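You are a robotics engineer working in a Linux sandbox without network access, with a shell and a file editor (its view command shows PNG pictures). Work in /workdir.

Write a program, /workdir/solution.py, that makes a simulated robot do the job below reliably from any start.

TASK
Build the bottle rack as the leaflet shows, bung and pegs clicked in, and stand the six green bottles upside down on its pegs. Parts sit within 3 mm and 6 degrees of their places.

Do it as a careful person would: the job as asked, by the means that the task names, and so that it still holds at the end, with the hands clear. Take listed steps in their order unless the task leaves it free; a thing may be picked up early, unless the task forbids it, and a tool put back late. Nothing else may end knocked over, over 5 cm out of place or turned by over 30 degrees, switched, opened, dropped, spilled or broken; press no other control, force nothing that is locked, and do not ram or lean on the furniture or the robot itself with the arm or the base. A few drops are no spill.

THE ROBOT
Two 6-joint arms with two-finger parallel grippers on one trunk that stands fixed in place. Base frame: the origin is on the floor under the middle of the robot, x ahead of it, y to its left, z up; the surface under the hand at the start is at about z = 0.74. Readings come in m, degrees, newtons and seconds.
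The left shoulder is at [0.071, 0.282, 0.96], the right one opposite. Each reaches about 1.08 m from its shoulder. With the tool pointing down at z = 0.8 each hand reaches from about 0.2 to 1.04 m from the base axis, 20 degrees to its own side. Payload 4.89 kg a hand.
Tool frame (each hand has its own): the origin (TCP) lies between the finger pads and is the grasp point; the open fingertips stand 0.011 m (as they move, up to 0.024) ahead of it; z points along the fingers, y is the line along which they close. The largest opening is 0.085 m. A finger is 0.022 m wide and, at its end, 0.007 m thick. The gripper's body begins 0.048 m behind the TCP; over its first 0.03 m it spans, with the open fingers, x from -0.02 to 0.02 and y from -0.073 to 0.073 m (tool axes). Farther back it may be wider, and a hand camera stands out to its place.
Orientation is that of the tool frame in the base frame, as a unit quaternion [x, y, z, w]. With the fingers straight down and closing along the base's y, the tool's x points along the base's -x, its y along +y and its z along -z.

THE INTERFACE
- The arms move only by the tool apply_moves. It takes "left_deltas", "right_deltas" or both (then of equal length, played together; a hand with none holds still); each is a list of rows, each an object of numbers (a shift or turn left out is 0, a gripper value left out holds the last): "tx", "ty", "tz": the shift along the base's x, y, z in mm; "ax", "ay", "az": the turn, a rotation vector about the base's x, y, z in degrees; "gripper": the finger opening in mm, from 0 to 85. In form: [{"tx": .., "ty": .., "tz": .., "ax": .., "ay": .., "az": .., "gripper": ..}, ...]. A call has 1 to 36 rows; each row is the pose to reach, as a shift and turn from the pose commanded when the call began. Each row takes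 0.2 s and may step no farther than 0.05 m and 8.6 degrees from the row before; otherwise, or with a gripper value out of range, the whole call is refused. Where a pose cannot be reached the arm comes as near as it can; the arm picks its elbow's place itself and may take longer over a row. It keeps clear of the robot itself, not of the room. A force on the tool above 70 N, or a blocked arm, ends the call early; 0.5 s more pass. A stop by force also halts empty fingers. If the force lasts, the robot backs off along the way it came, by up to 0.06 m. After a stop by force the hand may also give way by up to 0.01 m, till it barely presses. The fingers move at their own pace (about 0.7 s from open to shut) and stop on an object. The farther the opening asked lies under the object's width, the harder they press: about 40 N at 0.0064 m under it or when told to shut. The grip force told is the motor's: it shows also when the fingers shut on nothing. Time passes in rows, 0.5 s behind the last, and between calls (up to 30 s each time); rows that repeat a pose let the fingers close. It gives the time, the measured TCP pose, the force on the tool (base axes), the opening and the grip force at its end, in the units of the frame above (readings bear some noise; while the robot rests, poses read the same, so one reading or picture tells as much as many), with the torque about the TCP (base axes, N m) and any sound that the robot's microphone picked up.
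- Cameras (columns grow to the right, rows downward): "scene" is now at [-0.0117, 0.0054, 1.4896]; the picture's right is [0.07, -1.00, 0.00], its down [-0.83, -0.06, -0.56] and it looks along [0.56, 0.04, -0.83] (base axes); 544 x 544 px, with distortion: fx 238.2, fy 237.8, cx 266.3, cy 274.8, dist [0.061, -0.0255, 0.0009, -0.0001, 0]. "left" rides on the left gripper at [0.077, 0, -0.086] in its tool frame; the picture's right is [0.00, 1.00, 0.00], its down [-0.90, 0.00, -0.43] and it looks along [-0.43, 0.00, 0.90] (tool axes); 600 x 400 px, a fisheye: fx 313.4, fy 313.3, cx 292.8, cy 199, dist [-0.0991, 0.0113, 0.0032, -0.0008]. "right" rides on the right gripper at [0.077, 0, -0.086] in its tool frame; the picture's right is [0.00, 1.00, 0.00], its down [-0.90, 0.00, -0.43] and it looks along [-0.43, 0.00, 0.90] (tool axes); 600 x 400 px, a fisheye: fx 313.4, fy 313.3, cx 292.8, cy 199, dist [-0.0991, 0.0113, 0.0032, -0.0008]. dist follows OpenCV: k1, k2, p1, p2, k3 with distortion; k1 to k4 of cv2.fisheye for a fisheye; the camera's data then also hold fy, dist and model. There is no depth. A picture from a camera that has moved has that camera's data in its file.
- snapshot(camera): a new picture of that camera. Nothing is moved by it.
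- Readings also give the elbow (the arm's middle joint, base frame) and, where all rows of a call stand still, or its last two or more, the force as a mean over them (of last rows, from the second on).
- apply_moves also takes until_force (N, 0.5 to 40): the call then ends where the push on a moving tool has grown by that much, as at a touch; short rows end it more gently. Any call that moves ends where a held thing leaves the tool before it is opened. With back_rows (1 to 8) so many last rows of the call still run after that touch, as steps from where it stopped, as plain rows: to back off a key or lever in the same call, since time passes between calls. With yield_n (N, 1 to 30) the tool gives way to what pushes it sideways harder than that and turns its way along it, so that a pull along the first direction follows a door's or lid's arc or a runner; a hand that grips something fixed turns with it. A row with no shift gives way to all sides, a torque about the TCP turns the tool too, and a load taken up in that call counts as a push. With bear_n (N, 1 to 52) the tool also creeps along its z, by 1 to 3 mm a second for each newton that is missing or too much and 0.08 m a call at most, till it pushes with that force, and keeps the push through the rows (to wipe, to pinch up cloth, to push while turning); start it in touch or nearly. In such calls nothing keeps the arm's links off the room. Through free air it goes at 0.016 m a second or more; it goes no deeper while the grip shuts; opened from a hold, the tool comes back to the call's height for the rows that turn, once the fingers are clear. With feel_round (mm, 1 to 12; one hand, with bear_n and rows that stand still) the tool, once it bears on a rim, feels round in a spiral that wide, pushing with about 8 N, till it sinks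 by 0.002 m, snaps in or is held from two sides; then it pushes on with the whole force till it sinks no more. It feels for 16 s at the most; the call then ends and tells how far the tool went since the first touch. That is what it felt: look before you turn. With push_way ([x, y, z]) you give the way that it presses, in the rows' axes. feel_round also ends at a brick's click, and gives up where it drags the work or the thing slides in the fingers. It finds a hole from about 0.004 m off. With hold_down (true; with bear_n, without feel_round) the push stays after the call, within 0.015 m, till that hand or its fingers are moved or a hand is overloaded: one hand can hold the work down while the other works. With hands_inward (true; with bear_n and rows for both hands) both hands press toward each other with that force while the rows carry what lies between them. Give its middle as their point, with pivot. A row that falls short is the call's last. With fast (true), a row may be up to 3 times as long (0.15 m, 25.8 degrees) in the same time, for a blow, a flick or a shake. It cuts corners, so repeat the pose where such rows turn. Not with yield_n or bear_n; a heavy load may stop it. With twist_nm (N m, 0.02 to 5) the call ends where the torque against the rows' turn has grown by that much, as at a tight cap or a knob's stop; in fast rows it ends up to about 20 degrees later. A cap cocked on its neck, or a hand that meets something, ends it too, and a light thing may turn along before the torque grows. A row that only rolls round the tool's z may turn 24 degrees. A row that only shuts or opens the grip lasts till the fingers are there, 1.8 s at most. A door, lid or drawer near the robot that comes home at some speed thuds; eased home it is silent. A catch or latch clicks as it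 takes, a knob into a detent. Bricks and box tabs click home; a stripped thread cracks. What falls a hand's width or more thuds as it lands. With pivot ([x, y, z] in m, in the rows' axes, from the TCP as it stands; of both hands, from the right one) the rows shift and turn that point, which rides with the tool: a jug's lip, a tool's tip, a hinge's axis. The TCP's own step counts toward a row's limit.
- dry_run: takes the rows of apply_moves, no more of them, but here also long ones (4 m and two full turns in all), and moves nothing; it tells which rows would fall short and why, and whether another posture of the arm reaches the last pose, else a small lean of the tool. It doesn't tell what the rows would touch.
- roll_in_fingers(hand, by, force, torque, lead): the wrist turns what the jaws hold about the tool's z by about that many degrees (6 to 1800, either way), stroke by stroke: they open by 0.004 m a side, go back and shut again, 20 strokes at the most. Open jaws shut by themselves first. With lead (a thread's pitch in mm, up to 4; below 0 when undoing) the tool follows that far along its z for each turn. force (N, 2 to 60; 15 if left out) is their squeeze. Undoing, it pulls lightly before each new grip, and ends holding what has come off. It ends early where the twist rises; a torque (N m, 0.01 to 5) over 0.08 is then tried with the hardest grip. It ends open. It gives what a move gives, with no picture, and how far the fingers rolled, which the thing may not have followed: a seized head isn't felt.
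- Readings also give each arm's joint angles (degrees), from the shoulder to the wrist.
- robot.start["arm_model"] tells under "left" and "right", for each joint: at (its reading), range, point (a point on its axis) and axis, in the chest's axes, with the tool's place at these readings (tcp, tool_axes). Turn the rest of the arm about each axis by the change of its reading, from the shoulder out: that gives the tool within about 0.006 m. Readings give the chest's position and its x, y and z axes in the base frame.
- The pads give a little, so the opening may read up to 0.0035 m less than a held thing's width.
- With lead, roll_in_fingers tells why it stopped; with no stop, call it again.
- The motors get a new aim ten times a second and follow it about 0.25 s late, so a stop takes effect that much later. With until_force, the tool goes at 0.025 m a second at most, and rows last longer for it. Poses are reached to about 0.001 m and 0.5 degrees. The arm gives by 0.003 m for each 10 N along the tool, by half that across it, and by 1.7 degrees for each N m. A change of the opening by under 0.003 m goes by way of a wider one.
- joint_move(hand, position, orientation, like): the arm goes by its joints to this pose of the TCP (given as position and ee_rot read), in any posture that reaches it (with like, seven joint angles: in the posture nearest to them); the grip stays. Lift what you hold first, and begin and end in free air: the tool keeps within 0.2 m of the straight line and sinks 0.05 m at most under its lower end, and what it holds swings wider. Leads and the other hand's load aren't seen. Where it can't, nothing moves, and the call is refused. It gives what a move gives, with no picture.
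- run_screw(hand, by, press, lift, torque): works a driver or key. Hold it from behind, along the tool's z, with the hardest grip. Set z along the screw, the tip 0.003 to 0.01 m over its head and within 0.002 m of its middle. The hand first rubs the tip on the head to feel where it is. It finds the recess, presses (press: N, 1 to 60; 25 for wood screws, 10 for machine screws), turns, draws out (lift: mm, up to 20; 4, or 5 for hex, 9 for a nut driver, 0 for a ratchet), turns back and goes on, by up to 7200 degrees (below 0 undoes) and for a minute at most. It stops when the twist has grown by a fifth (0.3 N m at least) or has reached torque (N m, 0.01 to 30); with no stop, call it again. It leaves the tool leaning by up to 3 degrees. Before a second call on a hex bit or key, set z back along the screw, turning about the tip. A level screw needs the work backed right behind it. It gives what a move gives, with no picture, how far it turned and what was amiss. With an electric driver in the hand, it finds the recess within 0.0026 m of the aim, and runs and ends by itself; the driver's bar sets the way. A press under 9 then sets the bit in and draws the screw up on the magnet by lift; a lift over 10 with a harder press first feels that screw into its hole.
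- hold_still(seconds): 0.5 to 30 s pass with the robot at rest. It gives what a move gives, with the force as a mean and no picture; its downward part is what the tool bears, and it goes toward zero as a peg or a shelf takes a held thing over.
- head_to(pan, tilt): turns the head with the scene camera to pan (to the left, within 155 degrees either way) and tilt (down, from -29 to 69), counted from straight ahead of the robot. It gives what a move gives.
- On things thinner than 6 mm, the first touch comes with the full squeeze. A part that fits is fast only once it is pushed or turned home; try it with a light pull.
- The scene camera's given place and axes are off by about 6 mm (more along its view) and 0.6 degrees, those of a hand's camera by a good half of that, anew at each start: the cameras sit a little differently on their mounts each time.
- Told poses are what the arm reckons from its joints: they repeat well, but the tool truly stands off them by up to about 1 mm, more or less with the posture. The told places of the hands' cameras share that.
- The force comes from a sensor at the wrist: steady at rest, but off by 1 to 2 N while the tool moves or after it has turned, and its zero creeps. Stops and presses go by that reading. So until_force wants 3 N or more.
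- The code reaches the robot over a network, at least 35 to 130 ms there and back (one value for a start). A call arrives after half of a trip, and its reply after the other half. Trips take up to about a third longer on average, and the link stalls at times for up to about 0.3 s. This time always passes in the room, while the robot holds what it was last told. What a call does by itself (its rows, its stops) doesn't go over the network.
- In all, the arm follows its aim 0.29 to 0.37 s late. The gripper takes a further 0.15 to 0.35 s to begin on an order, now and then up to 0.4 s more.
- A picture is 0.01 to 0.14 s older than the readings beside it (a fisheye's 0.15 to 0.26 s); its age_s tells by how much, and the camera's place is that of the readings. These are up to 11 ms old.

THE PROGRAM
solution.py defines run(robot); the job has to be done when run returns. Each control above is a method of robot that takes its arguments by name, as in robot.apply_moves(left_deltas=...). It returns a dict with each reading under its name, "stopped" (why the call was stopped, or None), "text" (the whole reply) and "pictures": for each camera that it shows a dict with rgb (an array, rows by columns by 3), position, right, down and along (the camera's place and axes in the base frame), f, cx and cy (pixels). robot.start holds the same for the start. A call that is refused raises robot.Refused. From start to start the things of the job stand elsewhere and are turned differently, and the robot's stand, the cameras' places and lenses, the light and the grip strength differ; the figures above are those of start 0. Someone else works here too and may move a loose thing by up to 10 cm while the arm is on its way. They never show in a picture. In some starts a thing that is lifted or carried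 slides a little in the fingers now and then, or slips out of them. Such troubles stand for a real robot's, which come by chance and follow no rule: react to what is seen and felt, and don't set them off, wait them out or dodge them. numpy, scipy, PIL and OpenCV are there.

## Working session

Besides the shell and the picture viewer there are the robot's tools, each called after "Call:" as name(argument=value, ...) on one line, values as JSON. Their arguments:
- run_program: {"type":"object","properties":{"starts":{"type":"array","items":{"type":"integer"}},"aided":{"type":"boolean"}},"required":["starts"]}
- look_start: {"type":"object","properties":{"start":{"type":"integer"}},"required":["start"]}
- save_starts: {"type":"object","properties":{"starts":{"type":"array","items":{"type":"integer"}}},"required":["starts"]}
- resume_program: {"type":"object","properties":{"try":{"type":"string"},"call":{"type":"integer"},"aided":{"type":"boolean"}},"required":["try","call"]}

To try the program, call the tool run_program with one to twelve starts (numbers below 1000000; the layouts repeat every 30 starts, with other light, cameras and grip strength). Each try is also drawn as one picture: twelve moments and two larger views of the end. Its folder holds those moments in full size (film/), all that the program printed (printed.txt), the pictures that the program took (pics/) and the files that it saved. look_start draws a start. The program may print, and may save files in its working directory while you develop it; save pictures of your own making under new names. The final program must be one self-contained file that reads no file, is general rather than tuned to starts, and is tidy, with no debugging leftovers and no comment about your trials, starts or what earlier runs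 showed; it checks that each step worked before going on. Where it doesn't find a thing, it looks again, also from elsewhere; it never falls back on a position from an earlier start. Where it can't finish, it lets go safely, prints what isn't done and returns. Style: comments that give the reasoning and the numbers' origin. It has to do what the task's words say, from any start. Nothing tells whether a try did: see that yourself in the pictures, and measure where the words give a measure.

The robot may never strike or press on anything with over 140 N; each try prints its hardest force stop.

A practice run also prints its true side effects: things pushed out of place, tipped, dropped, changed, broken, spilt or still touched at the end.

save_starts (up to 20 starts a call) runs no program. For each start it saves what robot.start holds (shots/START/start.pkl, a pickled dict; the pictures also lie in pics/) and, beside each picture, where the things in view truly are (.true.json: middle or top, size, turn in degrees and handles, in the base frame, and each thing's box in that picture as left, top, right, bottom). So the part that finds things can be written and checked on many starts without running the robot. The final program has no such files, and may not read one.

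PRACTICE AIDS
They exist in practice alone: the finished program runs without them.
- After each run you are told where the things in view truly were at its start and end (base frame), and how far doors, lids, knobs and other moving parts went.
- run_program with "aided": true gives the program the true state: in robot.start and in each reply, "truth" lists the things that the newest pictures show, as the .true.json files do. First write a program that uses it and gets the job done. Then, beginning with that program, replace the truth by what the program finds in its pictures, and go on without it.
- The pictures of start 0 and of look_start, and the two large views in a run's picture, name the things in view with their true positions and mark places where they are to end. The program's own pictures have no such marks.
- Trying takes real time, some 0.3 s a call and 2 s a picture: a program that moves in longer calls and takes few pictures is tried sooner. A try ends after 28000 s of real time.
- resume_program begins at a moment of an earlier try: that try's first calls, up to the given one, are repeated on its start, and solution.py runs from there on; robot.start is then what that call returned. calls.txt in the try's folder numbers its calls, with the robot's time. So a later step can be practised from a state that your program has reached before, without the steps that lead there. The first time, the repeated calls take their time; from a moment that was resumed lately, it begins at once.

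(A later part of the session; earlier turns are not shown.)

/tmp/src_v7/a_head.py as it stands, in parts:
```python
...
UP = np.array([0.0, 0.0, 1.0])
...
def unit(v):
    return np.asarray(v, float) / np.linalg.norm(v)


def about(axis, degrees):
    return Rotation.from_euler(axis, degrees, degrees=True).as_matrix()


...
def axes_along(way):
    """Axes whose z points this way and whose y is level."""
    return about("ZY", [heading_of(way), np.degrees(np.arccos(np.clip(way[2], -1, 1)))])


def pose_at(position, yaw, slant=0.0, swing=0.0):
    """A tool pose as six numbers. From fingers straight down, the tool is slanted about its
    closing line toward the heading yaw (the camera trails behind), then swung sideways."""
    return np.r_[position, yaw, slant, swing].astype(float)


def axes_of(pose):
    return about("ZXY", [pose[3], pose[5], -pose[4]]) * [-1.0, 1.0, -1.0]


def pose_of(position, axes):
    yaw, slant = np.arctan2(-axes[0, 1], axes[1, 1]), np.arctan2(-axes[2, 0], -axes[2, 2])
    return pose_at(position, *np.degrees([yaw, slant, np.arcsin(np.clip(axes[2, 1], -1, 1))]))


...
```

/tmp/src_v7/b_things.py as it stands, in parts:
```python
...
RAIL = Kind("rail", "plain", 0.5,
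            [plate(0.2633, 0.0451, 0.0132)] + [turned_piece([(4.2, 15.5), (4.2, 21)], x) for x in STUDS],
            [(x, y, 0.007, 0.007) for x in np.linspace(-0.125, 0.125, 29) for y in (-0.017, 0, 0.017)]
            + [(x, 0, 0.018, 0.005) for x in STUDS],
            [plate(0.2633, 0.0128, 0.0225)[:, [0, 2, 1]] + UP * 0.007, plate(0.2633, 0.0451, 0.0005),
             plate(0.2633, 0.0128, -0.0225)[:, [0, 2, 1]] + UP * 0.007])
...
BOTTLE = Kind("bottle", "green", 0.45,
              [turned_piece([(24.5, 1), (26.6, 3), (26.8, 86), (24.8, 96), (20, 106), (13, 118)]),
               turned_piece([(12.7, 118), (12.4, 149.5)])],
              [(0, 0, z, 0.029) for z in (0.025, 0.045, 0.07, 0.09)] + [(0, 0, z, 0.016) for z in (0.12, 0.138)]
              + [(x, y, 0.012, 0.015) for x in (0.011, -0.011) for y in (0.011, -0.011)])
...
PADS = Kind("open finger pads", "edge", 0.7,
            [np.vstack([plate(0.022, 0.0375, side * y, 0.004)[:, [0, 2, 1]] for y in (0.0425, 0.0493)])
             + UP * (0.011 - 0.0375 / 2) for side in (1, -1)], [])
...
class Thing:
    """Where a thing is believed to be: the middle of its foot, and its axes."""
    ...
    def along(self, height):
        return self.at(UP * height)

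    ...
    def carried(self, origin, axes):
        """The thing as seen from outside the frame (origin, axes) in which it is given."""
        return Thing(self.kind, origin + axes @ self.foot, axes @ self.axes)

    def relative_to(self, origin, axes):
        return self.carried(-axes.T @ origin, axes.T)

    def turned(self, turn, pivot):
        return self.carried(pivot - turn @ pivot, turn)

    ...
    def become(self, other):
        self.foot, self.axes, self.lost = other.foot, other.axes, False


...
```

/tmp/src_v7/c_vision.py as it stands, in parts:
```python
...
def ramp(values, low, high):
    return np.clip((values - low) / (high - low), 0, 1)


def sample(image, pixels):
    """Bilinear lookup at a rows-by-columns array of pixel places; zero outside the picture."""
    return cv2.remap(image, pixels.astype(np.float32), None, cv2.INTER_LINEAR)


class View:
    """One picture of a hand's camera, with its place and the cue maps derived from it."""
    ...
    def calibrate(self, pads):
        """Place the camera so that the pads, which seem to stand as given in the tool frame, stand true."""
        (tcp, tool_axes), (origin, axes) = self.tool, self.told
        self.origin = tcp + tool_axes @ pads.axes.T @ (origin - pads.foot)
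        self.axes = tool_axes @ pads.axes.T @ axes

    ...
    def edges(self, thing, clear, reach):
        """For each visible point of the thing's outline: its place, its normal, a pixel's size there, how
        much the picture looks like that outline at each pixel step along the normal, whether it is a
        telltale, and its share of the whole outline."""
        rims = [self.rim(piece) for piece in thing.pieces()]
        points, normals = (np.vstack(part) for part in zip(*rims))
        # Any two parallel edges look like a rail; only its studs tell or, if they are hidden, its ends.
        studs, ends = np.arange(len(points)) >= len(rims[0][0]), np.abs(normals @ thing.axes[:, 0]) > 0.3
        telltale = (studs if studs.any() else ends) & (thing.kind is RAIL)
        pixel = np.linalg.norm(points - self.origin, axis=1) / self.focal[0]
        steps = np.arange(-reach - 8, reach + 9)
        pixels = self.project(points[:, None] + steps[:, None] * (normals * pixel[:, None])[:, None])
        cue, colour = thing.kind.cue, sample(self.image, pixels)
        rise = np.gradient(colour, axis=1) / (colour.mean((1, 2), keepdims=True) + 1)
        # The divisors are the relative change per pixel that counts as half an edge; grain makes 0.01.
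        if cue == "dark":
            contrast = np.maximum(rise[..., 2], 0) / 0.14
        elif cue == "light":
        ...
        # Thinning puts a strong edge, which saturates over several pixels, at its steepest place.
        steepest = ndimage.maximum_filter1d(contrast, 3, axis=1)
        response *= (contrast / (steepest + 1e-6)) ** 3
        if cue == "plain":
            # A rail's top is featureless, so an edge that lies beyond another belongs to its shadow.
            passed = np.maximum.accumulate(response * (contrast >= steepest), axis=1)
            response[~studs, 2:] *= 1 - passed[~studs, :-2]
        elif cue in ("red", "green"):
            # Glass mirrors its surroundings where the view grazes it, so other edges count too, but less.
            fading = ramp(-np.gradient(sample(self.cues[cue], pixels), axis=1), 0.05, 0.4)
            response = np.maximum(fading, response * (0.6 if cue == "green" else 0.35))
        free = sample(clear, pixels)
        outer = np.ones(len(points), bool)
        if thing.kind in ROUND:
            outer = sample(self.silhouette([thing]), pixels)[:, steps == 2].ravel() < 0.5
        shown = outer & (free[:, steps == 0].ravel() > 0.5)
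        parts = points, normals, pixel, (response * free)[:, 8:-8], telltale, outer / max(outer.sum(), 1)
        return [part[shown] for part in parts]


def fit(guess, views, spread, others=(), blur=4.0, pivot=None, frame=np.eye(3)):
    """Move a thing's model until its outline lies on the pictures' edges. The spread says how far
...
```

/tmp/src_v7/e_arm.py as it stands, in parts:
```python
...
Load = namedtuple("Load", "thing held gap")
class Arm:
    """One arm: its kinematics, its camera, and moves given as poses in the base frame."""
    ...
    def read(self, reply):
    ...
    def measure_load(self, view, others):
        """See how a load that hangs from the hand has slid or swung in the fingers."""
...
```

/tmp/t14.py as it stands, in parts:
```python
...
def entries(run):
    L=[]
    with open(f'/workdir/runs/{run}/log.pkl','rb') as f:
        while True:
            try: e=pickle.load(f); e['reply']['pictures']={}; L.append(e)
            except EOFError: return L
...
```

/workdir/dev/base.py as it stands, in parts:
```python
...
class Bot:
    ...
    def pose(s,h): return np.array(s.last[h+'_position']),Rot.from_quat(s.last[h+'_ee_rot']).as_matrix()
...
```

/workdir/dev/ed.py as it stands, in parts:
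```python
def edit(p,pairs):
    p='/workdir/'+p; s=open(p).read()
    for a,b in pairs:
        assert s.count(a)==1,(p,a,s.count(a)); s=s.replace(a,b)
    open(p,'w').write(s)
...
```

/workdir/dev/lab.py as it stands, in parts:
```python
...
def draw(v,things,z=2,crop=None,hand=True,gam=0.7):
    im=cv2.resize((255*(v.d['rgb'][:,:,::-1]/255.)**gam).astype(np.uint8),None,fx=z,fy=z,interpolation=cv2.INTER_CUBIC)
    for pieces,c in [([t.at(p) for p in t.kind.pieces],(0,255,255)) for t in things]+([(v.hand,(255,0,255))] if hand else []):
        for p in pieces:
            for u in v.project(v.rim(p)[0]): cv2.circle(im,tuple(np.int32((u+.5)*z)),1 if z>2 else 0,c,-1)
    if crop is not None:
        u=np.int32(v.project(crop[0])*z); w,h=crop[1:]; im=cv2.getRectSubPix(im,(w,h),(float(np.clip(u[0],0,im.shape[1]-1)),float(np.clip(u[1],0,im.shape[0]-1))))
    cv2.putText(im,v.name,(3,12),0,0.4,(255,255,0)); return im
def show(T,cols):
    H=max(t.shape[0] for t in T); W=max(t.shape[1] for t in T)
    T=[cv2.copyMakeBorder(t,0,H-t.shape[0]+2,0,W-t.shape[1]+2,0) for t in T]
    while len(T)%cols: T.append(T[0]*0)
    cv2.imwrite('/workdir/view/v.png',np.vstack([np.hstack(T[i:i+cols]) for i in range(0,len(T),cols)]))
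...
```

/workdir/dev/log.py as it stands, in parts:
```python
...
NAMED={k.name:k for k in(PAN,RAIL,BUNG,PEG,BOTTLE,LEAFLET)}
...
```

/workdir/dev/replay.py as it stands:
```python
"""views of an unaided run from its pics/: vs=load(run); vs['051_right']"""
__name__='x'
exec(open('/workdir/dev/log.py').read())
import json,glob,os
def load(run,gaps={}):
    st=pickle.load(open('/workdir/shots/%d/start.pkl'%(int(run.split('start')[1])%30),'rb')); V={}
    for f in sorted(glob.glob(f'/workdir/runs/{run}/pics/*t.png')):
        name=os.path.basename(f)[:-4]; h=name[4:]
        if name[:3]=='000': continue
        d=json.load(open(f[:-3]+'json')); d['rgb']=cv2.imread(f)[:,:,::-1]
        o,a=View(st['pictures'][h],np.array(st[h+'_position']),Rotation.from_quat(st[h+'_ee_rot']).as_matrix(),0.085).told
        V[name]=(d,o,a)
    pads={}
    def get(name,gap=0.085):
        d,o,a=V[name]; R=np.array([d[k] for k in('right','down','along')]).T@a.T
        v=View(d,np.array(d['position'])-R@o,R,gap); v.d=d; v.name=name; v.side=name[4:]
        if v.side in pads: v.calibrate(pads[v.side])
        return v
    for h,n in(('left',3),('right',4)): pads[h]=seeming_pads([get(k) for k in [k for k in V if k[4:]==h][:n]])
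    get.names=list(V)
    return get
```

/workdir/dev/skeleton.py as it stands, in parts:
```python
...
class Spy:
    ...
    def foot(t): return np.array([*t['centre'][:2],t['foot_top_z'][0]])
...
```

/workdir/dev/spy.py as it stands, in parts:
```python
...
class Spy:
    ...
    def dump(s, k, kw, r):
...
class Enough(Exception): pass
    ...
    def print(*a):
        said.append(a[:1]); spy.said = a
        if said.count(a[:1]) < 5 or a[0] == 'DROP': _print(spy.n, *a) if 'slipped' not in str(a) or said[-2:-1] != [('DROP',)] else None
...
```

View /workdir/view/v.png

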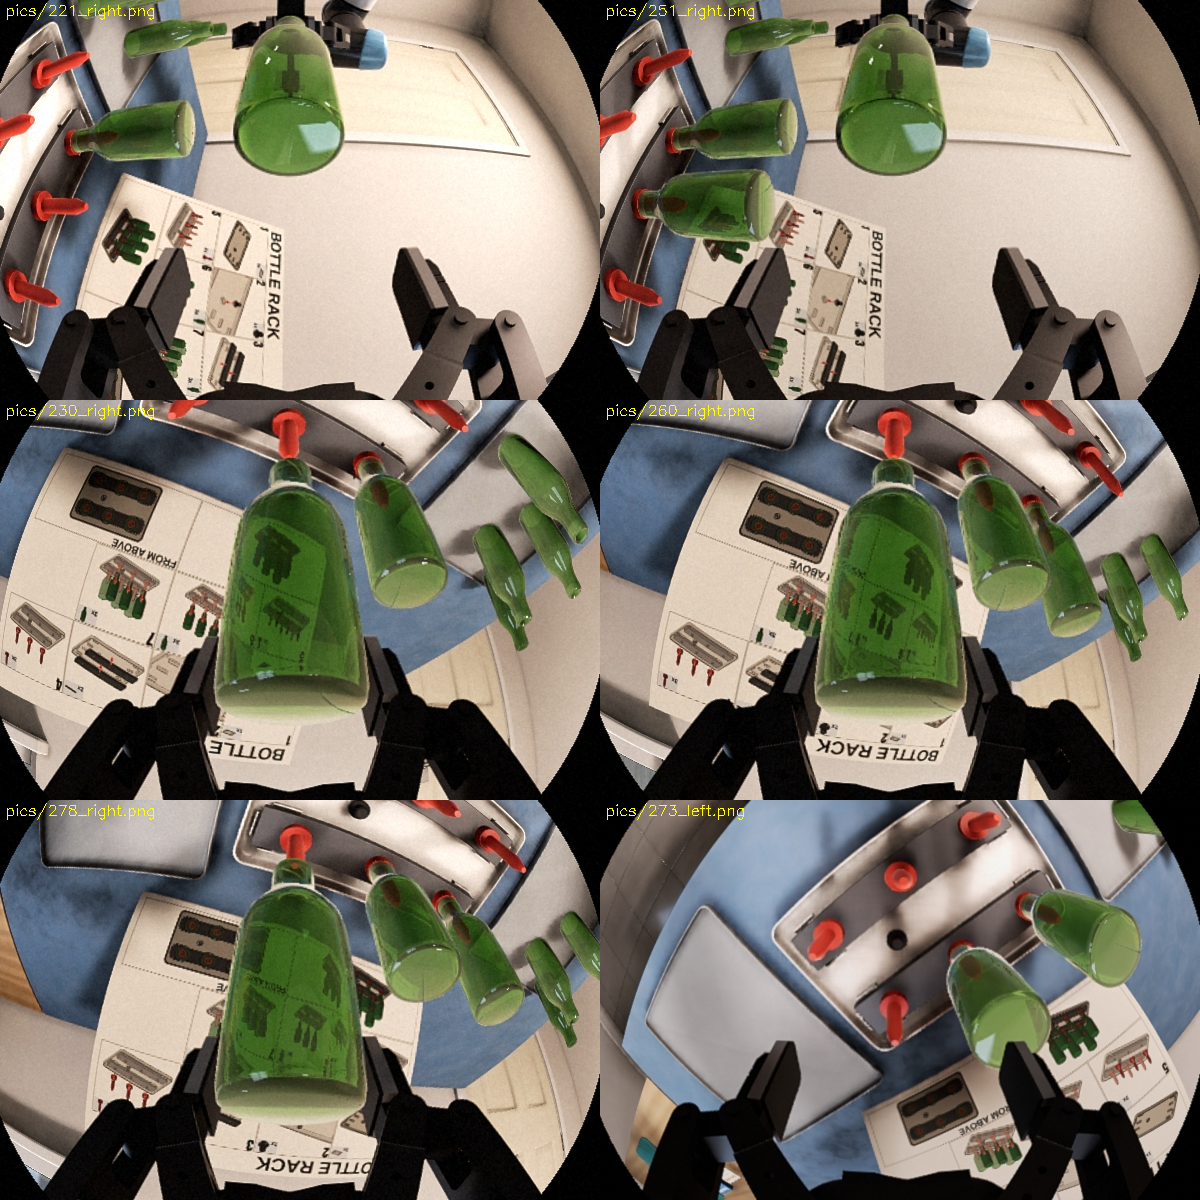

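```bash
cd /workdir && cat dev/lab.py | head -60 | cut -c1-250; cat > /tmp/t18.py <<'E'
exec(open('/workdir/dev/replay.py').read())
g=load('040_start143')
for n in ('200','230','260','278','295','311','328','345','361','378','394','410','426','442','458','465'):
    v=g(n+'_right',0.055); print(n,(pose_of(*v.tool)*[1e3,1e3,1e3,1,1,1]).round(1))
E
python /tmp/t18.py
```

```text
import sys,glob,pickle,time; sys.path.insert(0,'/workdir/dev')
for _f in sorted(glob.glob('/workdir/src/*.py')): exec(compile(open(_f).read(),_f,'exec'))
np.set_printoptions(precision=2,suppress=True,linewidth=200)
KINDS={'drip pan':PAN,'peg rail':RAIL,'drain bung':BUNG,'bottle peg':PEG,'stubby beer bottle':BOTTLE}
def true_thing(t):
    k=KINDS[t['name']]; A=about('z',t['yaw'])
    if t['tilt']>170: A=A@about('x',180)
    th=Thing(k,np.array(t['centre'])-A[:,2]*t['size'][2]/2,A); th.t=t
    if t['tilt']<3: th.foot[2]=t['foot_top_z'][0]
    return th
def views(run,pat,mounts=None):
    out=[]
    for f in sorted(glob.glob(f'/workdir/runs/{run}/{pat}.pkl')):
        d=pickle.load(open(f,'rb'))
        if d['hand']=='scene': continue
        d['rgb']=cv2.imdecode(d['png'],1); p,A,g=d['arms'][d['hand']]
        v=View(d,p,A,g); v.d=d; v.name=f.split('/')[-1][:-4]; v.side=d['hand']; v.gap=g
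        v.truth=[true_thing(t) for t in d['truth'] if t['name'] in KINDS]
        v.held={h:[x for x in v.truth if x.t is t][0] for h,t in d.get('held',{}).items()}
        if mounts: v.calibrate(mounts[v.side])
        out.append(v)
    return out
def draw(v,things,z=2,crop=None,hand=True,gam=0.7):
    im=cv2.resize((255*(v.d['rgb'][:,:,::-1]/255.)**gam).astype(np.uint8),None,fx=z,fy=z,interpolation=cv2.INTER_CUBIC)
    for pieces,c in [([t.at(p) for p in t.kind.pieces],(0,255,255)) for t in things]+([(v.hand,(255,0,255))] if hand else []):
        for p in pieces:
            for u in v.project(v.rim(p)[0]): cv2.circle(im,tuple(np.int32((u+.5)*z)),1 if z>2 else 0,c,-1)
    if crop is not None:
        u=np.int32(v.project(crop[0])*z); w,h=crop[1:]; im=cv2.getRectSubPix(im,(w,h),(float(np.clip(u[0],0,im.shape[1]-1)),float(np.clip(u[1],0,im.shape[0]-1))))
    cv2.putText(im,v.name,(3,12),0,0.4,(255,255,0)); return im
def show(T,cols):
    H=max(t.shape[0] for t in T); W=max(t.shape[1] for t in T)
    T=[cv2.copyMakeBorder(t,0,H-t.shape[0]+2,0,W-t.shape[1]+2,0) for t in T]
    while len(T)%cols: T.append(T[0]*0)
    cv2.imwrite('/workdir/view/v.png',np.vstack([np.hstack(T[i:i+cols]) for i in range(0,len(T),cols)]))
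RUNS=['014_start0','015_start1','015_start9','015_start14','015_start19']
def start_views(s):
    import common
    st=common.load(s); out=[]
    for h in('left','right'):
        d=st['pictures'][h]; v=View(d,np.array(st[h+'_position']),Rotation.from_quat(st[h+'_ee_rot']).as_matrix(),st[h+'_finger_gap'])
        v.d=d; v.name=f'{s} {h}'; v.side=h; v.truth=[true_thing(t) for t in common.truth(s)]; v.gap=st[h+'_finger_gap']; out.append(v)
    return out
def mounts(run): return {s:Thing(PADS,*p) for s,p in pickle.load(open('/tmp/mounts.pkl','rb'))[run].items()}
def err(f,T):
    t=min((t for t in T if t.kind is f.kind),key=lambda t:apart(t.middle,f.middle))
    return np.r_[(f.middle-t.middle)*1000,wrap(f.yaw-t.yaw,180) if f.kind not in ROUND else f.tilt-t.t['tilt'],f.match*100,f.seen]
AREA=(0.25,-0.72,1.15,0.72)
200 [677.7  53.6 998.2  17.   30.5  -0.5]
230 [673.8 -37.6 998.9  27.1  29.2   0.5]
260 [ 669.  -130.1  998.6   27.3   29.6   -0.7]
278 [ 671.  -129.8 1004.9   17.2   24.3   -0.9]
295 [ 672.6 -130.2 1004.8   17.4   23.4    0.1]
311 [ 672.9 -128.2 1004.5   27.4   23.8    0.3]
328 [ 672.9 -127.9 1004.9   27.3   24.    -0. ]
345 [ 673.1 -128.8 1005.3   27.3   24.     0. ]
361 [ 673.6 -128.5 1005.7   27.3   23.9   -0.6]
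378 [ 673.1 -128.2 1004.2   27.4   23.9   -0.3]
394 [ 673.5 -128.6 1005.1   27.6   24.2    0. ]
410 [ 673.2 -128.5 1004.9   27.4   23.8   -0.2]
426 [ 673.9 -129.7 1005.6   17.4   23.9   -0. ]
442 [ 673.6 -129.3 1007.1   17.4   22.7    0.2]
458 [ 675.4 -128.9 1008.7   17.3   21.1    0. ]
465 [ 677.4 -129.2  977.1   17.3   18.9    0.4]
```

```bash
cd /workdir && cat > /tmp/t18.py <<'E'
exec(open('/workdir/dev/replay.py').read())
g=load('040_start143')
v=g('251_right'); left=np.array([0.6,0.1,1.02])
tcp,A=v.tool
b=Thing(BOTTLE,tcp+(0,0.068,0),axes_along(np.array([0,1.,0])))
seen=fit(b,[v],(2,5,1,1,0,4),blur=8,pivot=left); print(seen.foot*1000,seen.axes[:,2],seen.match)
P=pose_at(seen.along(0.012),0,30,90); held=seen.relative_to(P[:3],axes_of(P)); held.foot[1]=0
T=[]
for name in ('230_right','260_right'):
  v=g(name,0.055); thing=held.carried(*v.tool); frame=about('z',pose_of(*v.tool)[3])
  others=[Thing(BOTTLE,(x,y,0.921),about('x',180)) for x,y in ((0.678,0.057),(0.674,-0.035))][:1 if name<'25' else 2]
  F=[]
  for slide in (0,0.006):
    for swing in (0,-5,5):
        gs=Thing(thing.kind,thing.foot-UP*slide,thing.axes).turned(frame@about('y',swing)@frame.T,v.tool[0])
        f=fit(gs,[v],(1.5,0.4,4,0.7,2,0.3),others,blur=6,pivot=v.tool[0],frame=frame); F.append(f)
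        print(name,slide,swing,'mouth',(frame.T@(f.along(0.15)-thing.along(0.15))*1000).round(1),'base',(frame.T@(f.foot-thing.foot)*1000).round(1),round(f.match,3))
  T+=[draw(v,[F[0]],2)[:,350:830],draw(v,[max(F[1:],key=lambda f:f.match)],2)[:,350:830]]
show(T,4)
E
python /tmp/t18.py
```

```text
[ 595.49  -52.53 1017.23] [0. 1. 0.] 0.7939201998458014
230_right 0 0 mouth [ 3.7 -1.3 -5.4] base [-1.6  0.2 -5.5] 0.705
230_right 0 -5 mouth [ 4.  -1.3 -5.3] base [-2.   0.2 -5.3] 0.706
230_right 0 5 mouth [ 3.3 -1.3 -5.4] base [-1.   0.3 -5.4] 0.705
230_right 0.006 0 mouth [ 4.  -1.3 -5.7] base [-1.3  0.2 -5.8] 0.712
230_right 0.006 -5 mouth [ 4.7 -1.2 -6.1] base [-1.9  0.2 -6.2] 0.708
230_right 0.006 5 mouth [ 3.7 -1.3 -5.8] base [-0.9  0.2 -5.8] 0.705
260_right 0 0 mouth [ 3.2  0.5 -4.9] base [-0.1  0.1 -4.9] 0.678
260_right 0 -5 mouth [ 9.6  0.7 -5.1] base [-2.5 -0.1 -5.6] 0.707
260_right 0 5 mouth [ 2.9  0.4 -4.9] base [ 0.3  0.1 -5. ] 0.677
260_right 0.006 0 mouth [ 4.   0.6 -6.1] base [-0.2  0.  -6.1] 0.689
260_right 0.006 -5 mouth [10.7  0.7 -6.5] base [-2.1 -0.  -7. ] 0.712
260_right 0.006 5 mouth [ 3.9  0.6 -6.4] base [ 0.4  0.1 -6.4] 0.688
```

View /workdir/view/v.png

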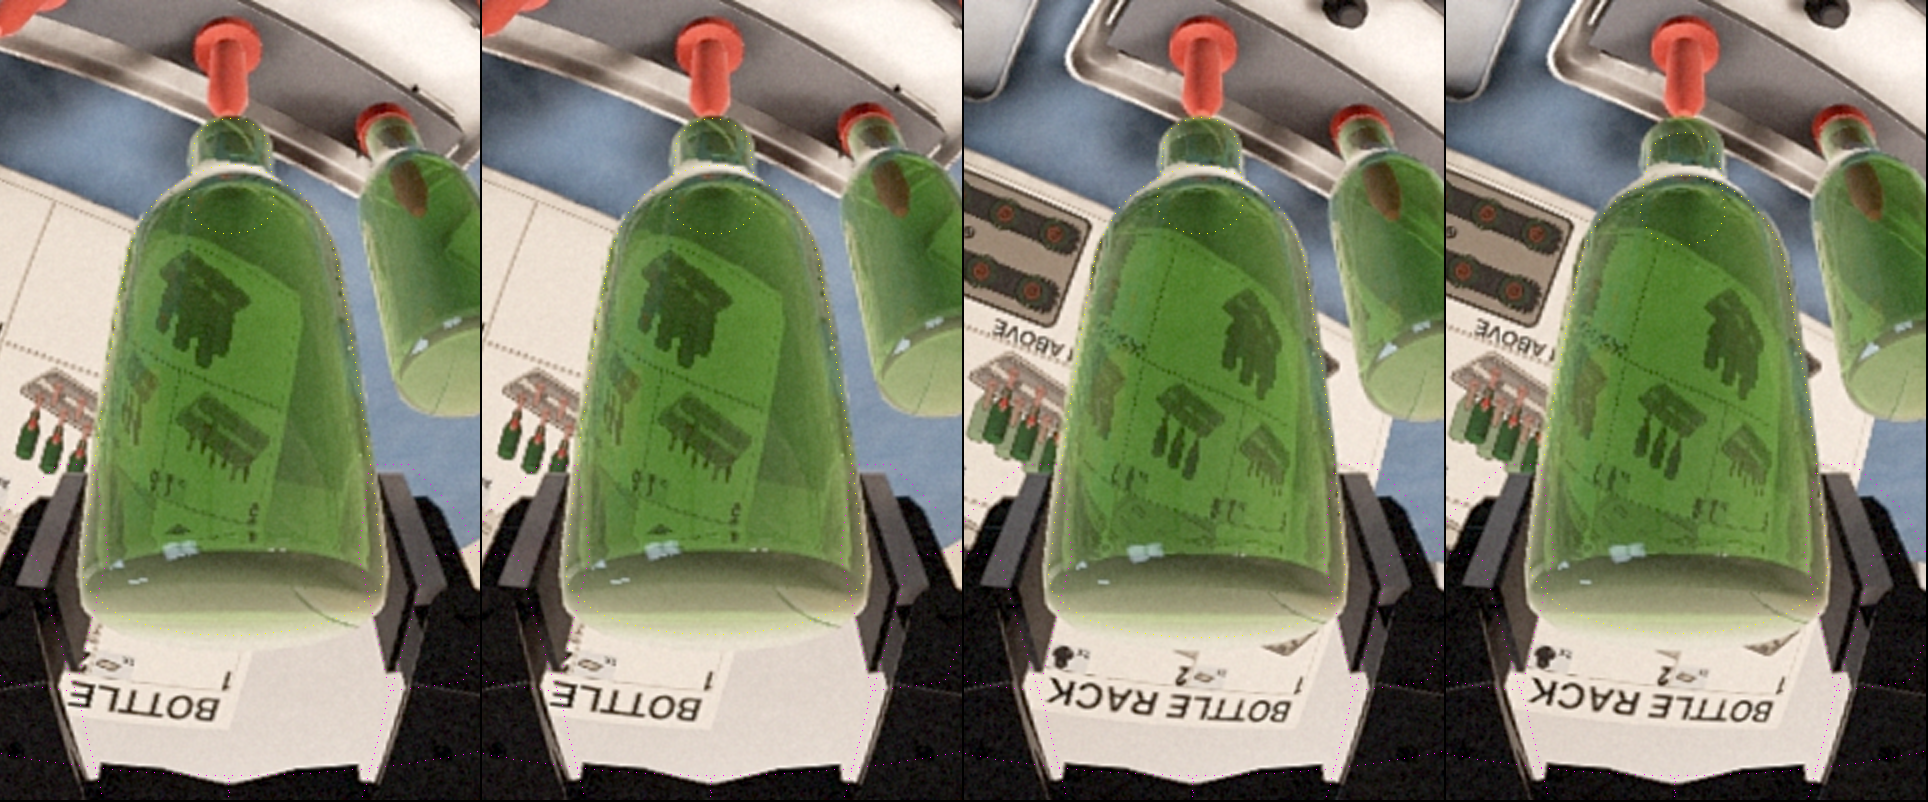

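```bash
cd /workdir && cat > dev/held_data.py <<'E'
"""cache of pictures in which a load was measured -> /tmp/held.pkl"""
exec(open('/workdir/dev/replay.py').read())
D=[]
for p in sorted(glob.glob('/workdir/runs/0[123]*/log.pkl')):
    run=p.split('/')[3]
    if run[:3] not in('016','025','039','018'): continue
    L=entries(run)
    for e in L[:-1]:
        n=e['n']
        if e['call']=='snapshot' and 'approach' in e['stack'] and ('stand_on_peg' in e['stack'] or 'click_in' in e['stack']) and 'right' in e['loads']:
            B=e['belief']; i=e['loads']['right']
            if B[i][0]=='bung': continue
            m=next(L[k]['reply'] for k in range(n-1,-1,-1) if 'right_position' in L[k]['reply'])
            mid=B[i][1]+B[i][2][:,2]*NAMED[B[i][0]].height/2
            T=[t for t in e['reply']['truth'] if KINDS.get(t['name']) is NAMED[B[i][0]]]
            if not T: continue
            t=min(T,key=lambda t:np.linalg.norm(t['centre']-mid))
            D.append(dict(run=run,n=n,pic=e['reply']['pictures']['right'],tool=(np.array(m['right_position']),Rotation.from_quat(m['right_ee_rot']).as_matrix(),m['right_finger_gap']),pads=e['pads']['right'][:2],B=B,i=i,truth=t,first='hand_over' in L[n-2]['stack'] or 'take' in L[n-2]['stack']))
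pickle.dump(D,open('/tmp/held.pkl','wb')); print(len(D),sum(d['B'][d['i']][0]=='bottle' for d in D))
E
python dev/held_data.py; cat > dev/held.py <<'E'
"""held.py kind [slide swing]: measure_load against the truth; the prior may be falsified"""
import sys; ARG=sys.argv[1:]
exec(open('/workdir/dev/replay.py').read())
kind=NAMED[ARG[0]]; slide,swing=(float(x) for x in (ARG[1:3] or (0,0))); R=[]; N=[]
for d in pickle.load(open('/tmp/held.pkl','rb')):
    if d['B'][d['i']][0]!=ARG[0] or not d['first']: continue
    pic=dict(d['pic']); pic['rgb']=cv2.imdecode(pic['png'],1); v=View(pic,*d['tool']); v.calibrate(Thing(PADS,*d['pads']))
    B=[Thing(NAMED[k],f,a) for k,f,a in d['B']]; th=B.pop(d['i']); a=Arm.__new__(Arm); a.position,a.axes,a.gap=d['tool']; a.pose=pose_of(*v.tool); F=about('z',a.pose[3])
    before=F.T@(th.middle-d['truth']['centre'])*1000
    th.become(Thing(kind,th.foot+UP*slide/1000,th.axes).turned(F@about('y',swing)@F.T,a.position))
    h=th.relative_to(*v.tool); a.load=Load(*((th,h,a.gap,h)[:len(Load._fields)])); a.measure_load(v,B)
    after=F.T@(th.middle-d['truth']['centre'])*1000
    # true end: on the line from the grip point through the true centre
    c=np.array(d['truth']['centre']); way=unit(c-a.position); end=c+way*0.075
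    R.append(np.r_[before,after,(F.T@(th.along(0.15)-end))[:2]*1000 if kind is BOTTLE else (th.tilt,d['truth']['tilt'])]); N.append((d['run'],d['n']))
R=np.array(R); print(len(R),'cols: before xyz, after xyz, mouth xy'); print(np.percentile(R,[0,3,16,50,84,97,100],axis=0).round(1))
print([(N[i],R[i,3:].round(1)) for i in np.argsort(-abs(R[:,6]))[:4]])
E
python dev/held.py bottle; python dev/held.py bottle 10 0 & python dev/held.py bottle 4 4; wait; python dev/held.py peg
```

```text
561 227
170 cols: before xyz, after xyz, mouth xy
[[ -3.8  -0.8 -24.4  -2.5  -1.8 -22.8  -5.1  -2.9]
 [ -3.1  -0.5  -2.8  -1.4  -1.2  -6.2  -3.1  -2.1]
 [ -2.3  -0.   -0.5  -0.6  -0.7  -3.9  -1.2  -1.2]
 [ -1.5   0.4   0.4   0.2   0.   -2.8   0.6  -0. ]
 [ -0.9   0.9   1.7   1.2   0.6  -1.9   1.9   1. ]
 [ -0.1   1.3   2.5   2.2   1.2   0.6   3.8   2.2]
 [  2.3   2.    5.3   5.4   1.4   1.7  16.8   2.6]]
[(('018_start11', 415), array([  5.4,  -0.2, -22.8,  16.8,  -0.6])), (('016_start3', 201), array([ 1.9, -0.1, -3.3,  6.8,  0.3])), (('016_start3', 308), array([ 3.4, -1. , -7. ,  5.9, -1.8])), (('016_start3', 254), array([ 2.1, -0.3, -6.3,  5.2, -0.1]))]
170 cols: before xyz, after xyz, mouth xy
[[ -3.8  -0.8 -24.4  -2.4  -1.6 -18.8  -5.6  -2.8]
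 [ -3.1  -0.5  -2.8  -1.8  -1.2  -4.   -4.   -2.1]
 [ -2.3  -0.   -0.5  -0.9  -0.6  -3.2  -2.4  -1.1]
 [ -1.5   0.4   0.4   0.    0.   -2.4  -0.3  -0. ]
 [ -0.9   0.9   1.7   1.1   0.7  -0.9   1.3   1. ]
 [ -0.1   1.3   2.5   1.8   1.2   1.7   3.1   2.2]
 [  2.3   2.    5.3   4.2   1.6   2.4  13.9   2.7]]
[(('018_start11', 415), array([  4.2,  -0.3, -18.8,  13.9,  -0.9])), (('016_start3', 201), array([ 1.8, -0.1, -2.8,  6.2,  0.3])), (('025_start51', 335), array([-2.4,  0.9,  0.9, -5.6,  1.5])), (('039_start34', 307), array([-2.1,  1.1, -2.4, -5.5,  2.2]))]
170 cols: before xyz, after xyz, mouth xy
[[ -3.8  -0.8 -24.4  -4.6  -1.8  -8.5  -9.   -2.8]
 [ -3.1  -0.5  -2.8  -2.5  -1.2  -3.6  -5.2  -2.1]
 [ -2.3  -0.   -0.5  -1.2  -0.6  -3.1  -2.7  -1.1]
 [ -1.5   0.4   0.4  -0.1   0.   -2.1  -0.4  -0. ]
 [ -0.9   0.9   1.7   0.9   0.6   0.9   1.5   1. ]
 [ -0.1   1.3   2.5   1.7   1.2   3.3   2.8   2.2]
 [  2.3   2.    5.3   3.7   1.6   9.6   7.6   2.8]]
[(('025_start51', 255), array([-4.6,  0.6,  5.8, -9. ,  0.5])), (('016_start3', 333), array([ 2.5, -0.2, -4. ,  7.6, -0. ])), (('025_start50', 266), array([-3.8,  0.8,  9.4, -7.3,  1.6])), (('039_start75', 315), array([-4. ,  0.7,  9.6, -7. ,  1.2]))]
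188 cols: before xyz, after xyz, mouth xy
[[-3.5 -1.  -5.6 -2.3 -1.1 -3.2  0.1  0. ]
 [-1.3 -0.7 -1.6 -1.1 -0.8 -2.1  0.1  0. ]
 [-0.5 -0.3 -1.3 -0.4 -0.5 -1.5  0.3  0. ]
 [ 0.4  0.1 -0.8  0.4 -0.1 -0.7  0.5  0. ]
 [ 1.1  0.5 -0.4  1.1  0.4 -0.1  0.7  0. ]
 [ 2.1  0.8 -0.1  1.9  1.1  0.5  1.3  1. ]
 [ 2.8  1.   3.2  3.   1.3  0.9  3.1  3. ]]
[(('018_start11', 93), array([-0.1, -0.3, -1.3,  3.1,  0. ])), (('025_start26', 207), array([ 0.5, -0.3, -1.7,  3. ,  0. ])), (('039_start78', 87), array([ 0.6,  0. , -1.1,  2.9,  0. ])), (('018_start12', 93), array([-2.3,  0.1, -0.2,  2. ,  0. ]))]
```

```bash
cd /workdir && (python dev/reg.py survey 'runs=039_*' 2>&1 | grep -E "bottle|missing" | cut -c1-250 & python dev/reg.py hover 'runs=039_*' | grep -E "^bottle" | cut -c1-250; wait); python - <<'E'
import sys; sys.path.insert(0,'dev')
from ed import *
edit('src/c_vision.py',[("& (thing.kind is RAIL)\n        pixel","& (thing.kind in (RAIL, BOTTLE))\n        pixel")])
E
(python dev/reg.py survey 'runs=039_*' 2>&1 | grep -E "bottle|missing" | cut -c1-250 & python dev/reg.py hover 'runs=039_*' | grep -E "^bottle" | cut -c1-250; wait)
python /tmp/t18.py | tail -6; python dev/held.py bottle >/tmp/a & python dev/held.py bottle 4 4 > /tmp/b; wait; cat /tmp/a /tmp/b
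```

```text
bottle            61 mean [ 0.2  0.4  0.   0.  78.3] sd [0.9 0.5 0.  0. ] | worst 34:192 [ 1.9 -0.1  0.   0. ] 34:219 [1.8 0.3 0.  0. ] | low 79:261 68 75:259 71 79:343 72
bottle            72 mean [-0.9  0.3 -1.   0.  77.4] sd [1.1 1.2 0.  0. ] | worst 70:0 [ 1. -4. -1.  0.] 75:0 [-3.9  2.2 -1.   0. ] | low 78:0 67 78:0 68 34:0 68
bottle            61 mean [ 0.2  0.4  0.   0.  76.9] sd [0.9 0.5 0.  0. ] | worst 34:192 [ 1.9 -0.1  0.   0. ] 34:219 [1.8 0.3 0.  0. ] | low 79:261 64 75:259 69 74:303 69
Still running in the background as job /tmp/bash_jobs.1000/e4407e99c57a (pid 12881).
```

```bash
tail -n +4 /tmp/bash_jobs.1000/e4407e99c57a/stdout
```

```text
bottle            72 mean [-0.9  0.3 -1.   0.  77.2] sd [1.1 1.2 0.  0. ] | worst 70:0 [ 1. -4. -1.  0.] 75:0 [-3.9  2.2 -1.   0. ] | low 34:0 65 78:0 67 78:0 68
260_right 0 0 mouth [ 3.2  0.5 -4.9] base [-0.1  0.1 -4.9] 0.669
260_right 0 -5 mouth [ 9.6  0.7 -5.1] base [-2.5 -0.1 -5.6] 0.691
260_right 0 5 mouth [ 2.9  0.4 -4.9] base [ 0.3  0.1 -5. ] 0.668
260_right 0.006 0 mouth [ 4.   0.6 -6.1] base [-0.2  0.  -6.1] 0.679
260_right 0.006 -5 mouth [10.7  0.7 -6.5] base [-2.1 -0.  -7. ] 0.706
260_right 0.006 5 mouth [ 3.9  0.6 -6.4] base [ 0.4  0.1 -6.4] 0.674
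170 cols: before xyz, after xyz, mouth xy
[[ -3.8  -0.8 -24.4  -2.5  -1.8 -22.8  -5.1  -2.9]
 [ -3.1  -0.5  -2.8  -1.7  -1.3  -6.2  -3.1  -2.3]
 [ -2.3  -0.   -0.5  -0.6  -0.7  -3.9  -1.2  -1.2]
 [ -1.5   0.4   0.4   0.2   0.   -2.8   0.6  -0.1]
 [ -0.9   0.9   1.7   1.2   0.6  -1.9   1.9   1. ]
 [ -0.1   1.3   2.5   2.2   1.2   0.6   4.2   2.2]
 [  2.3   2.    5.3   5.4   1.4   1.7  16.8   2.6]]
[(('018_start11', 415), array([  5.4,  -0.2, -22.8,  16.8,  -0.6])), (('016_start3', 201), array([ 1.9, -0.1, -3.3,  6.8,  0.3])), (('016_start3', 308), array([ 3.4, -1. , -7. ,  5.9, -1.8])), (('025_start51', 335), array([-2.5,  0.9,  0.8, -5.1,  1.4]))]
170 cols: before xyz, after xyz, mouth xy
[[ -3.8  -0.8 -24.4  -2.4  -1.6 -18.8  -5.6  -2.8]
 [ -3.1  -0.5  -2.8  -1.8  -1.2  -4.   -3.8  -2.1]
 [ -2.3  -0.   -0.5  -0.9  -0.7  -3.2  -2.5  -1.1]
 [ -1.5   0.4   0.4   0.    0.   -2.4  -0.3  -0. ]
 [ -0.9   0.9   1.7   1.1   0.7  -0.1   1.3   1. ]
 [ -0.1   1.3   2.5   1.8   1.2   1.7   3.1   2.2]
 [  2.3   2.    5.3   4.2   1.6   2.4  13.9   2.7]]
[(('018_start11', 415), array([  4.2,  -0.3, -18.8,  13.9,  -0.9])), (('016_start3', 201), array([ 1.8, -0.1, -2.8,  6.2,  0.3])), (('025_start51', 335), array([-2.4,  0.9,  0.9, -5.6,  1.5])), (('016_start3', 308), array([ 3.7, -0.9, -6.6,  5.2, -1.8]))]
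```

```bash
cd /workdir && cp /tmp/src_v7/c_vision.py src/ && python - <<'E'
import sys; sys.path.insert(0,'dev')
from ed import *
edit('src/c_vision.py',[("""            # Glass mirrors its surroundings where the view grazes it, so other edges count too, but less.
            fading = ramp(-np.gradient(sample(self.cues[cue], pixels), axis=1), 0.05, 0.4)
            response = np.maximum(fading, response * (0.6 if cue == "green" else 0.35))
""","""            # Glass mirrors its surroundings where the view grazes it, so other edges count too, but less.
            # It also shows lines within; they are told by its colour going on beyond them.
            tint = sample(self.cues[cue], pixels)
            fading, beyond = ramp(-np.gradient(tint, axis=1), 0.05, 0.4), np.roll(tint, -4, axis=1)
            response = np.maximum(fading, response * (0.6 if cue == "green" else 0.35)) * (1 - beyond)
""")])
E
export OMP_NUM_THREADS=1; python /tmp/t18.py | tail -12; python dev/held.py bottle >/tmp/a & python dev/held.py bottle 4 4 > /tmp/b; wait; python dev/held.py bottle 10 0 >/tmp/c & python dev/held.py peg > /tmp/d; wait; cat /tmp/a /tmp/b /tmp/c /tmp/d
```

```text
230_right 0 0 mouth [ 3.9 -1.4 -5.2] base [-1.7  0.2 -5.2] 0.701
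230_right 0 -5 mouth [ 4.2 -1.4 -5.2] base [-2.1  0.2 -5.3] 0.696
230_right 0 5 mouth [ 3.3 -1.5 -4.9] base [-1.2  0.3 -4.9] 0.698
230_right 0.006 0 mouth [ 4.2 -1.4 -5.6] base [-1.5  0.2 -5.6] 0.7
230_right 0.006 -5 mouth [ 4.5 -1.4 -5.5] base [-1.9  0.2 -5.6] 0.704
230_right 0.006 5 mouth [ 3.8 -1.4 -5.4] base [-1.   0.2 -5.4] 0.7
260_right 0 0 mouth [ 3.4  0.3 -4.8] base [-0.2  0.1 -4.8] 0.672
260_right 0 -5 mouth [ 3.7  0.4 -4.7] base [-0.8 -0.  -4.8] 0.673
260_right 0 5 mouth [ 3.1  0.3 -4.8] base [ 0.3  0.1 -4.8] 0.655
260_right 0.006 0 mouth [ 3.7  0.3 -5.2] base [-0.1  0.  -5.3] 0.666
260_right 0.006 -5 mouth [ 4.1  0.4 -5.2] base [-0.6  0.  -5.3] 0.671
260_right 0.006 5 mouth [ 3.4  0.2 -5.2] base [ 0.4  0.1 -5.2] 0.671
170 cols: before xyz, after xyz, mouth xy
[[ -3.8  -0.8 -24.4  -2.4  -1.8  -5.8  -5.2  -2.8]
 [ -3.1  -0.5  -2.8  -1.6  -1.2  -3.8  -3.4  -2. ]
 [ -2.3  -0.   -0.5  -0.8  -0.7  -3.2  -1.7  -1.2]
 [ -1.5   0.4   0.4   0.   -0.   -2.4   0.2  -0. ]
 [ -0.9   0.9   1.7   0.9   0.6  -1.5   1.6   1. ]
 [ -0.1   1.3   2.5   1.6   1.2   1.1   2.9   2.2]
 [  2.3   2.    5.3   2.3   1.4   2.    8.6   2.7]]
[(('018_start11', 415), array([ 2. , -0.3, -5. ,  8.6, -0.7])), (('016_start3', 201), array([ 1.8, -0.1, -3.2,  6.7,  0.3])), (('016_start3', 308), array([ 2.3, -1.2, -5.8,  5.8, -2. ])), (('025_start51', 335), array([-2.4,  0.8,  0.8, -5.2,  1.5]))]
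170 cols: before xyz, after xyz, mouth xy
[[ -3.8  -0.8 -24.4  -2.4  -1.7  -3.9  -5.6  -2.9]
 [ -3.1  -0.5  -2.8  -1.8  -1.2  -3.3  -4.2  -2. ]
 [ -2.3  -0.   -0.5  -1.   -0.7  -2.9  -2.6  -1.1]
 [ -1.5   0.4   0.4  -0.1   0.   -2.1  -0.5   0. ]
 [ -0.9   0.9   1.7   0.9   0.7   0.5   1.    1. ]
 [ -0.1   1.3   2.5   1.5   1.2   1.7   2.4   2.2]
 [  2.3   2.    5.3   2.3   1.6   2.4   6.1   2.7]]
[(('016_start3', 201), array([ 1.7, -0.1, -2.7,  6.1,  0.3])), (('025_start51', 335), array([-2.4,  0.9,  0.9, -5.6,  1.5])), (('039_start34', 307), array([-2.2,  1.1, -2.3, -5.6,  2.2])), (('025_start46', 362), array([-1.6,  0.9, -1.1, -4.9,  1.5]))]
170 cols: before xyz, after xyz, mouth xy
[[ -3.8  -0.8 -24.4  -4.9  -1.8  -3.9 -10.9  -2.9]
 [ -3.1  -0.5  -2.8  -3.9  -1.2  -3.3  -7.   -2. ]
 [ -2.3  -0.   -0.5  -1.4  -0.7  -2.9  -3.   -1.2]
 [ -1.5   0.4   0.4  -0.3  -0.   -1.9  -0.6  -0.1]
 [ -0.9   0.9   1.7   0.7   0.5   1.1   1.3   1. ]
 [ -0.1   1.3   2.5   1.5   1.2   8.4   2.6   2.1]
 [  2.3   2.    5.3   1.7   1.6  11.    6.4   2.8]]
[(('025_start50', 340), array([ -4.9,   0.5,  11. , -10.9,   1.2])), (('025_start51', 255), array([-4.6,  0.6,  5.8, -9. ,  0.5])), (('018_start11', 261), array([-4. , -0.1, 10. , -8.9,  0.1])), (('039_start76', 243), array([-4.2,  0.1, 10.3, -7.4, -0.2]))]
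188 cols: before xyz, after xyz, mouth xy
[[-3.5 -1.  -5.6 -2.3 -1.1 -6.9  0.   0. ]
 [-1.3 -0.7 -1.6 -1.1 -0.8 -2.3  0.1  0. ]
 [-0.5 -0.3 -1.3 -0.4 -0.5 -1.5  0.2  0. ]
 [ 0.4  0.1 -0.8  0.4 -0.1 -0.7  0.5  0. ]
 [ 1.1  0.5 -0.4  1.2  0.4 -0.   0.7  0. ]
 [ 2.1  0.8 -0.1  2.   1.   0.4  2.3  1. ]
 [ 2.8  1.   3.2  3.   1.3  0.9  4.6  3. ]]
[(('025_start53', 104), array([ 2.3, -0. , -6.9,  4.6,  0. ])), (('039_start83', 114), array([ 1.9,  0. , -3.5,  4.2,  0. ])), (('018_start11', 93), array([-0.1, -0.3, -1.3,  3.1,  0. ])), (('025_start54', 165), array([ 1.4, -0.3, -2.5,  3.1,  0. ]))]
```

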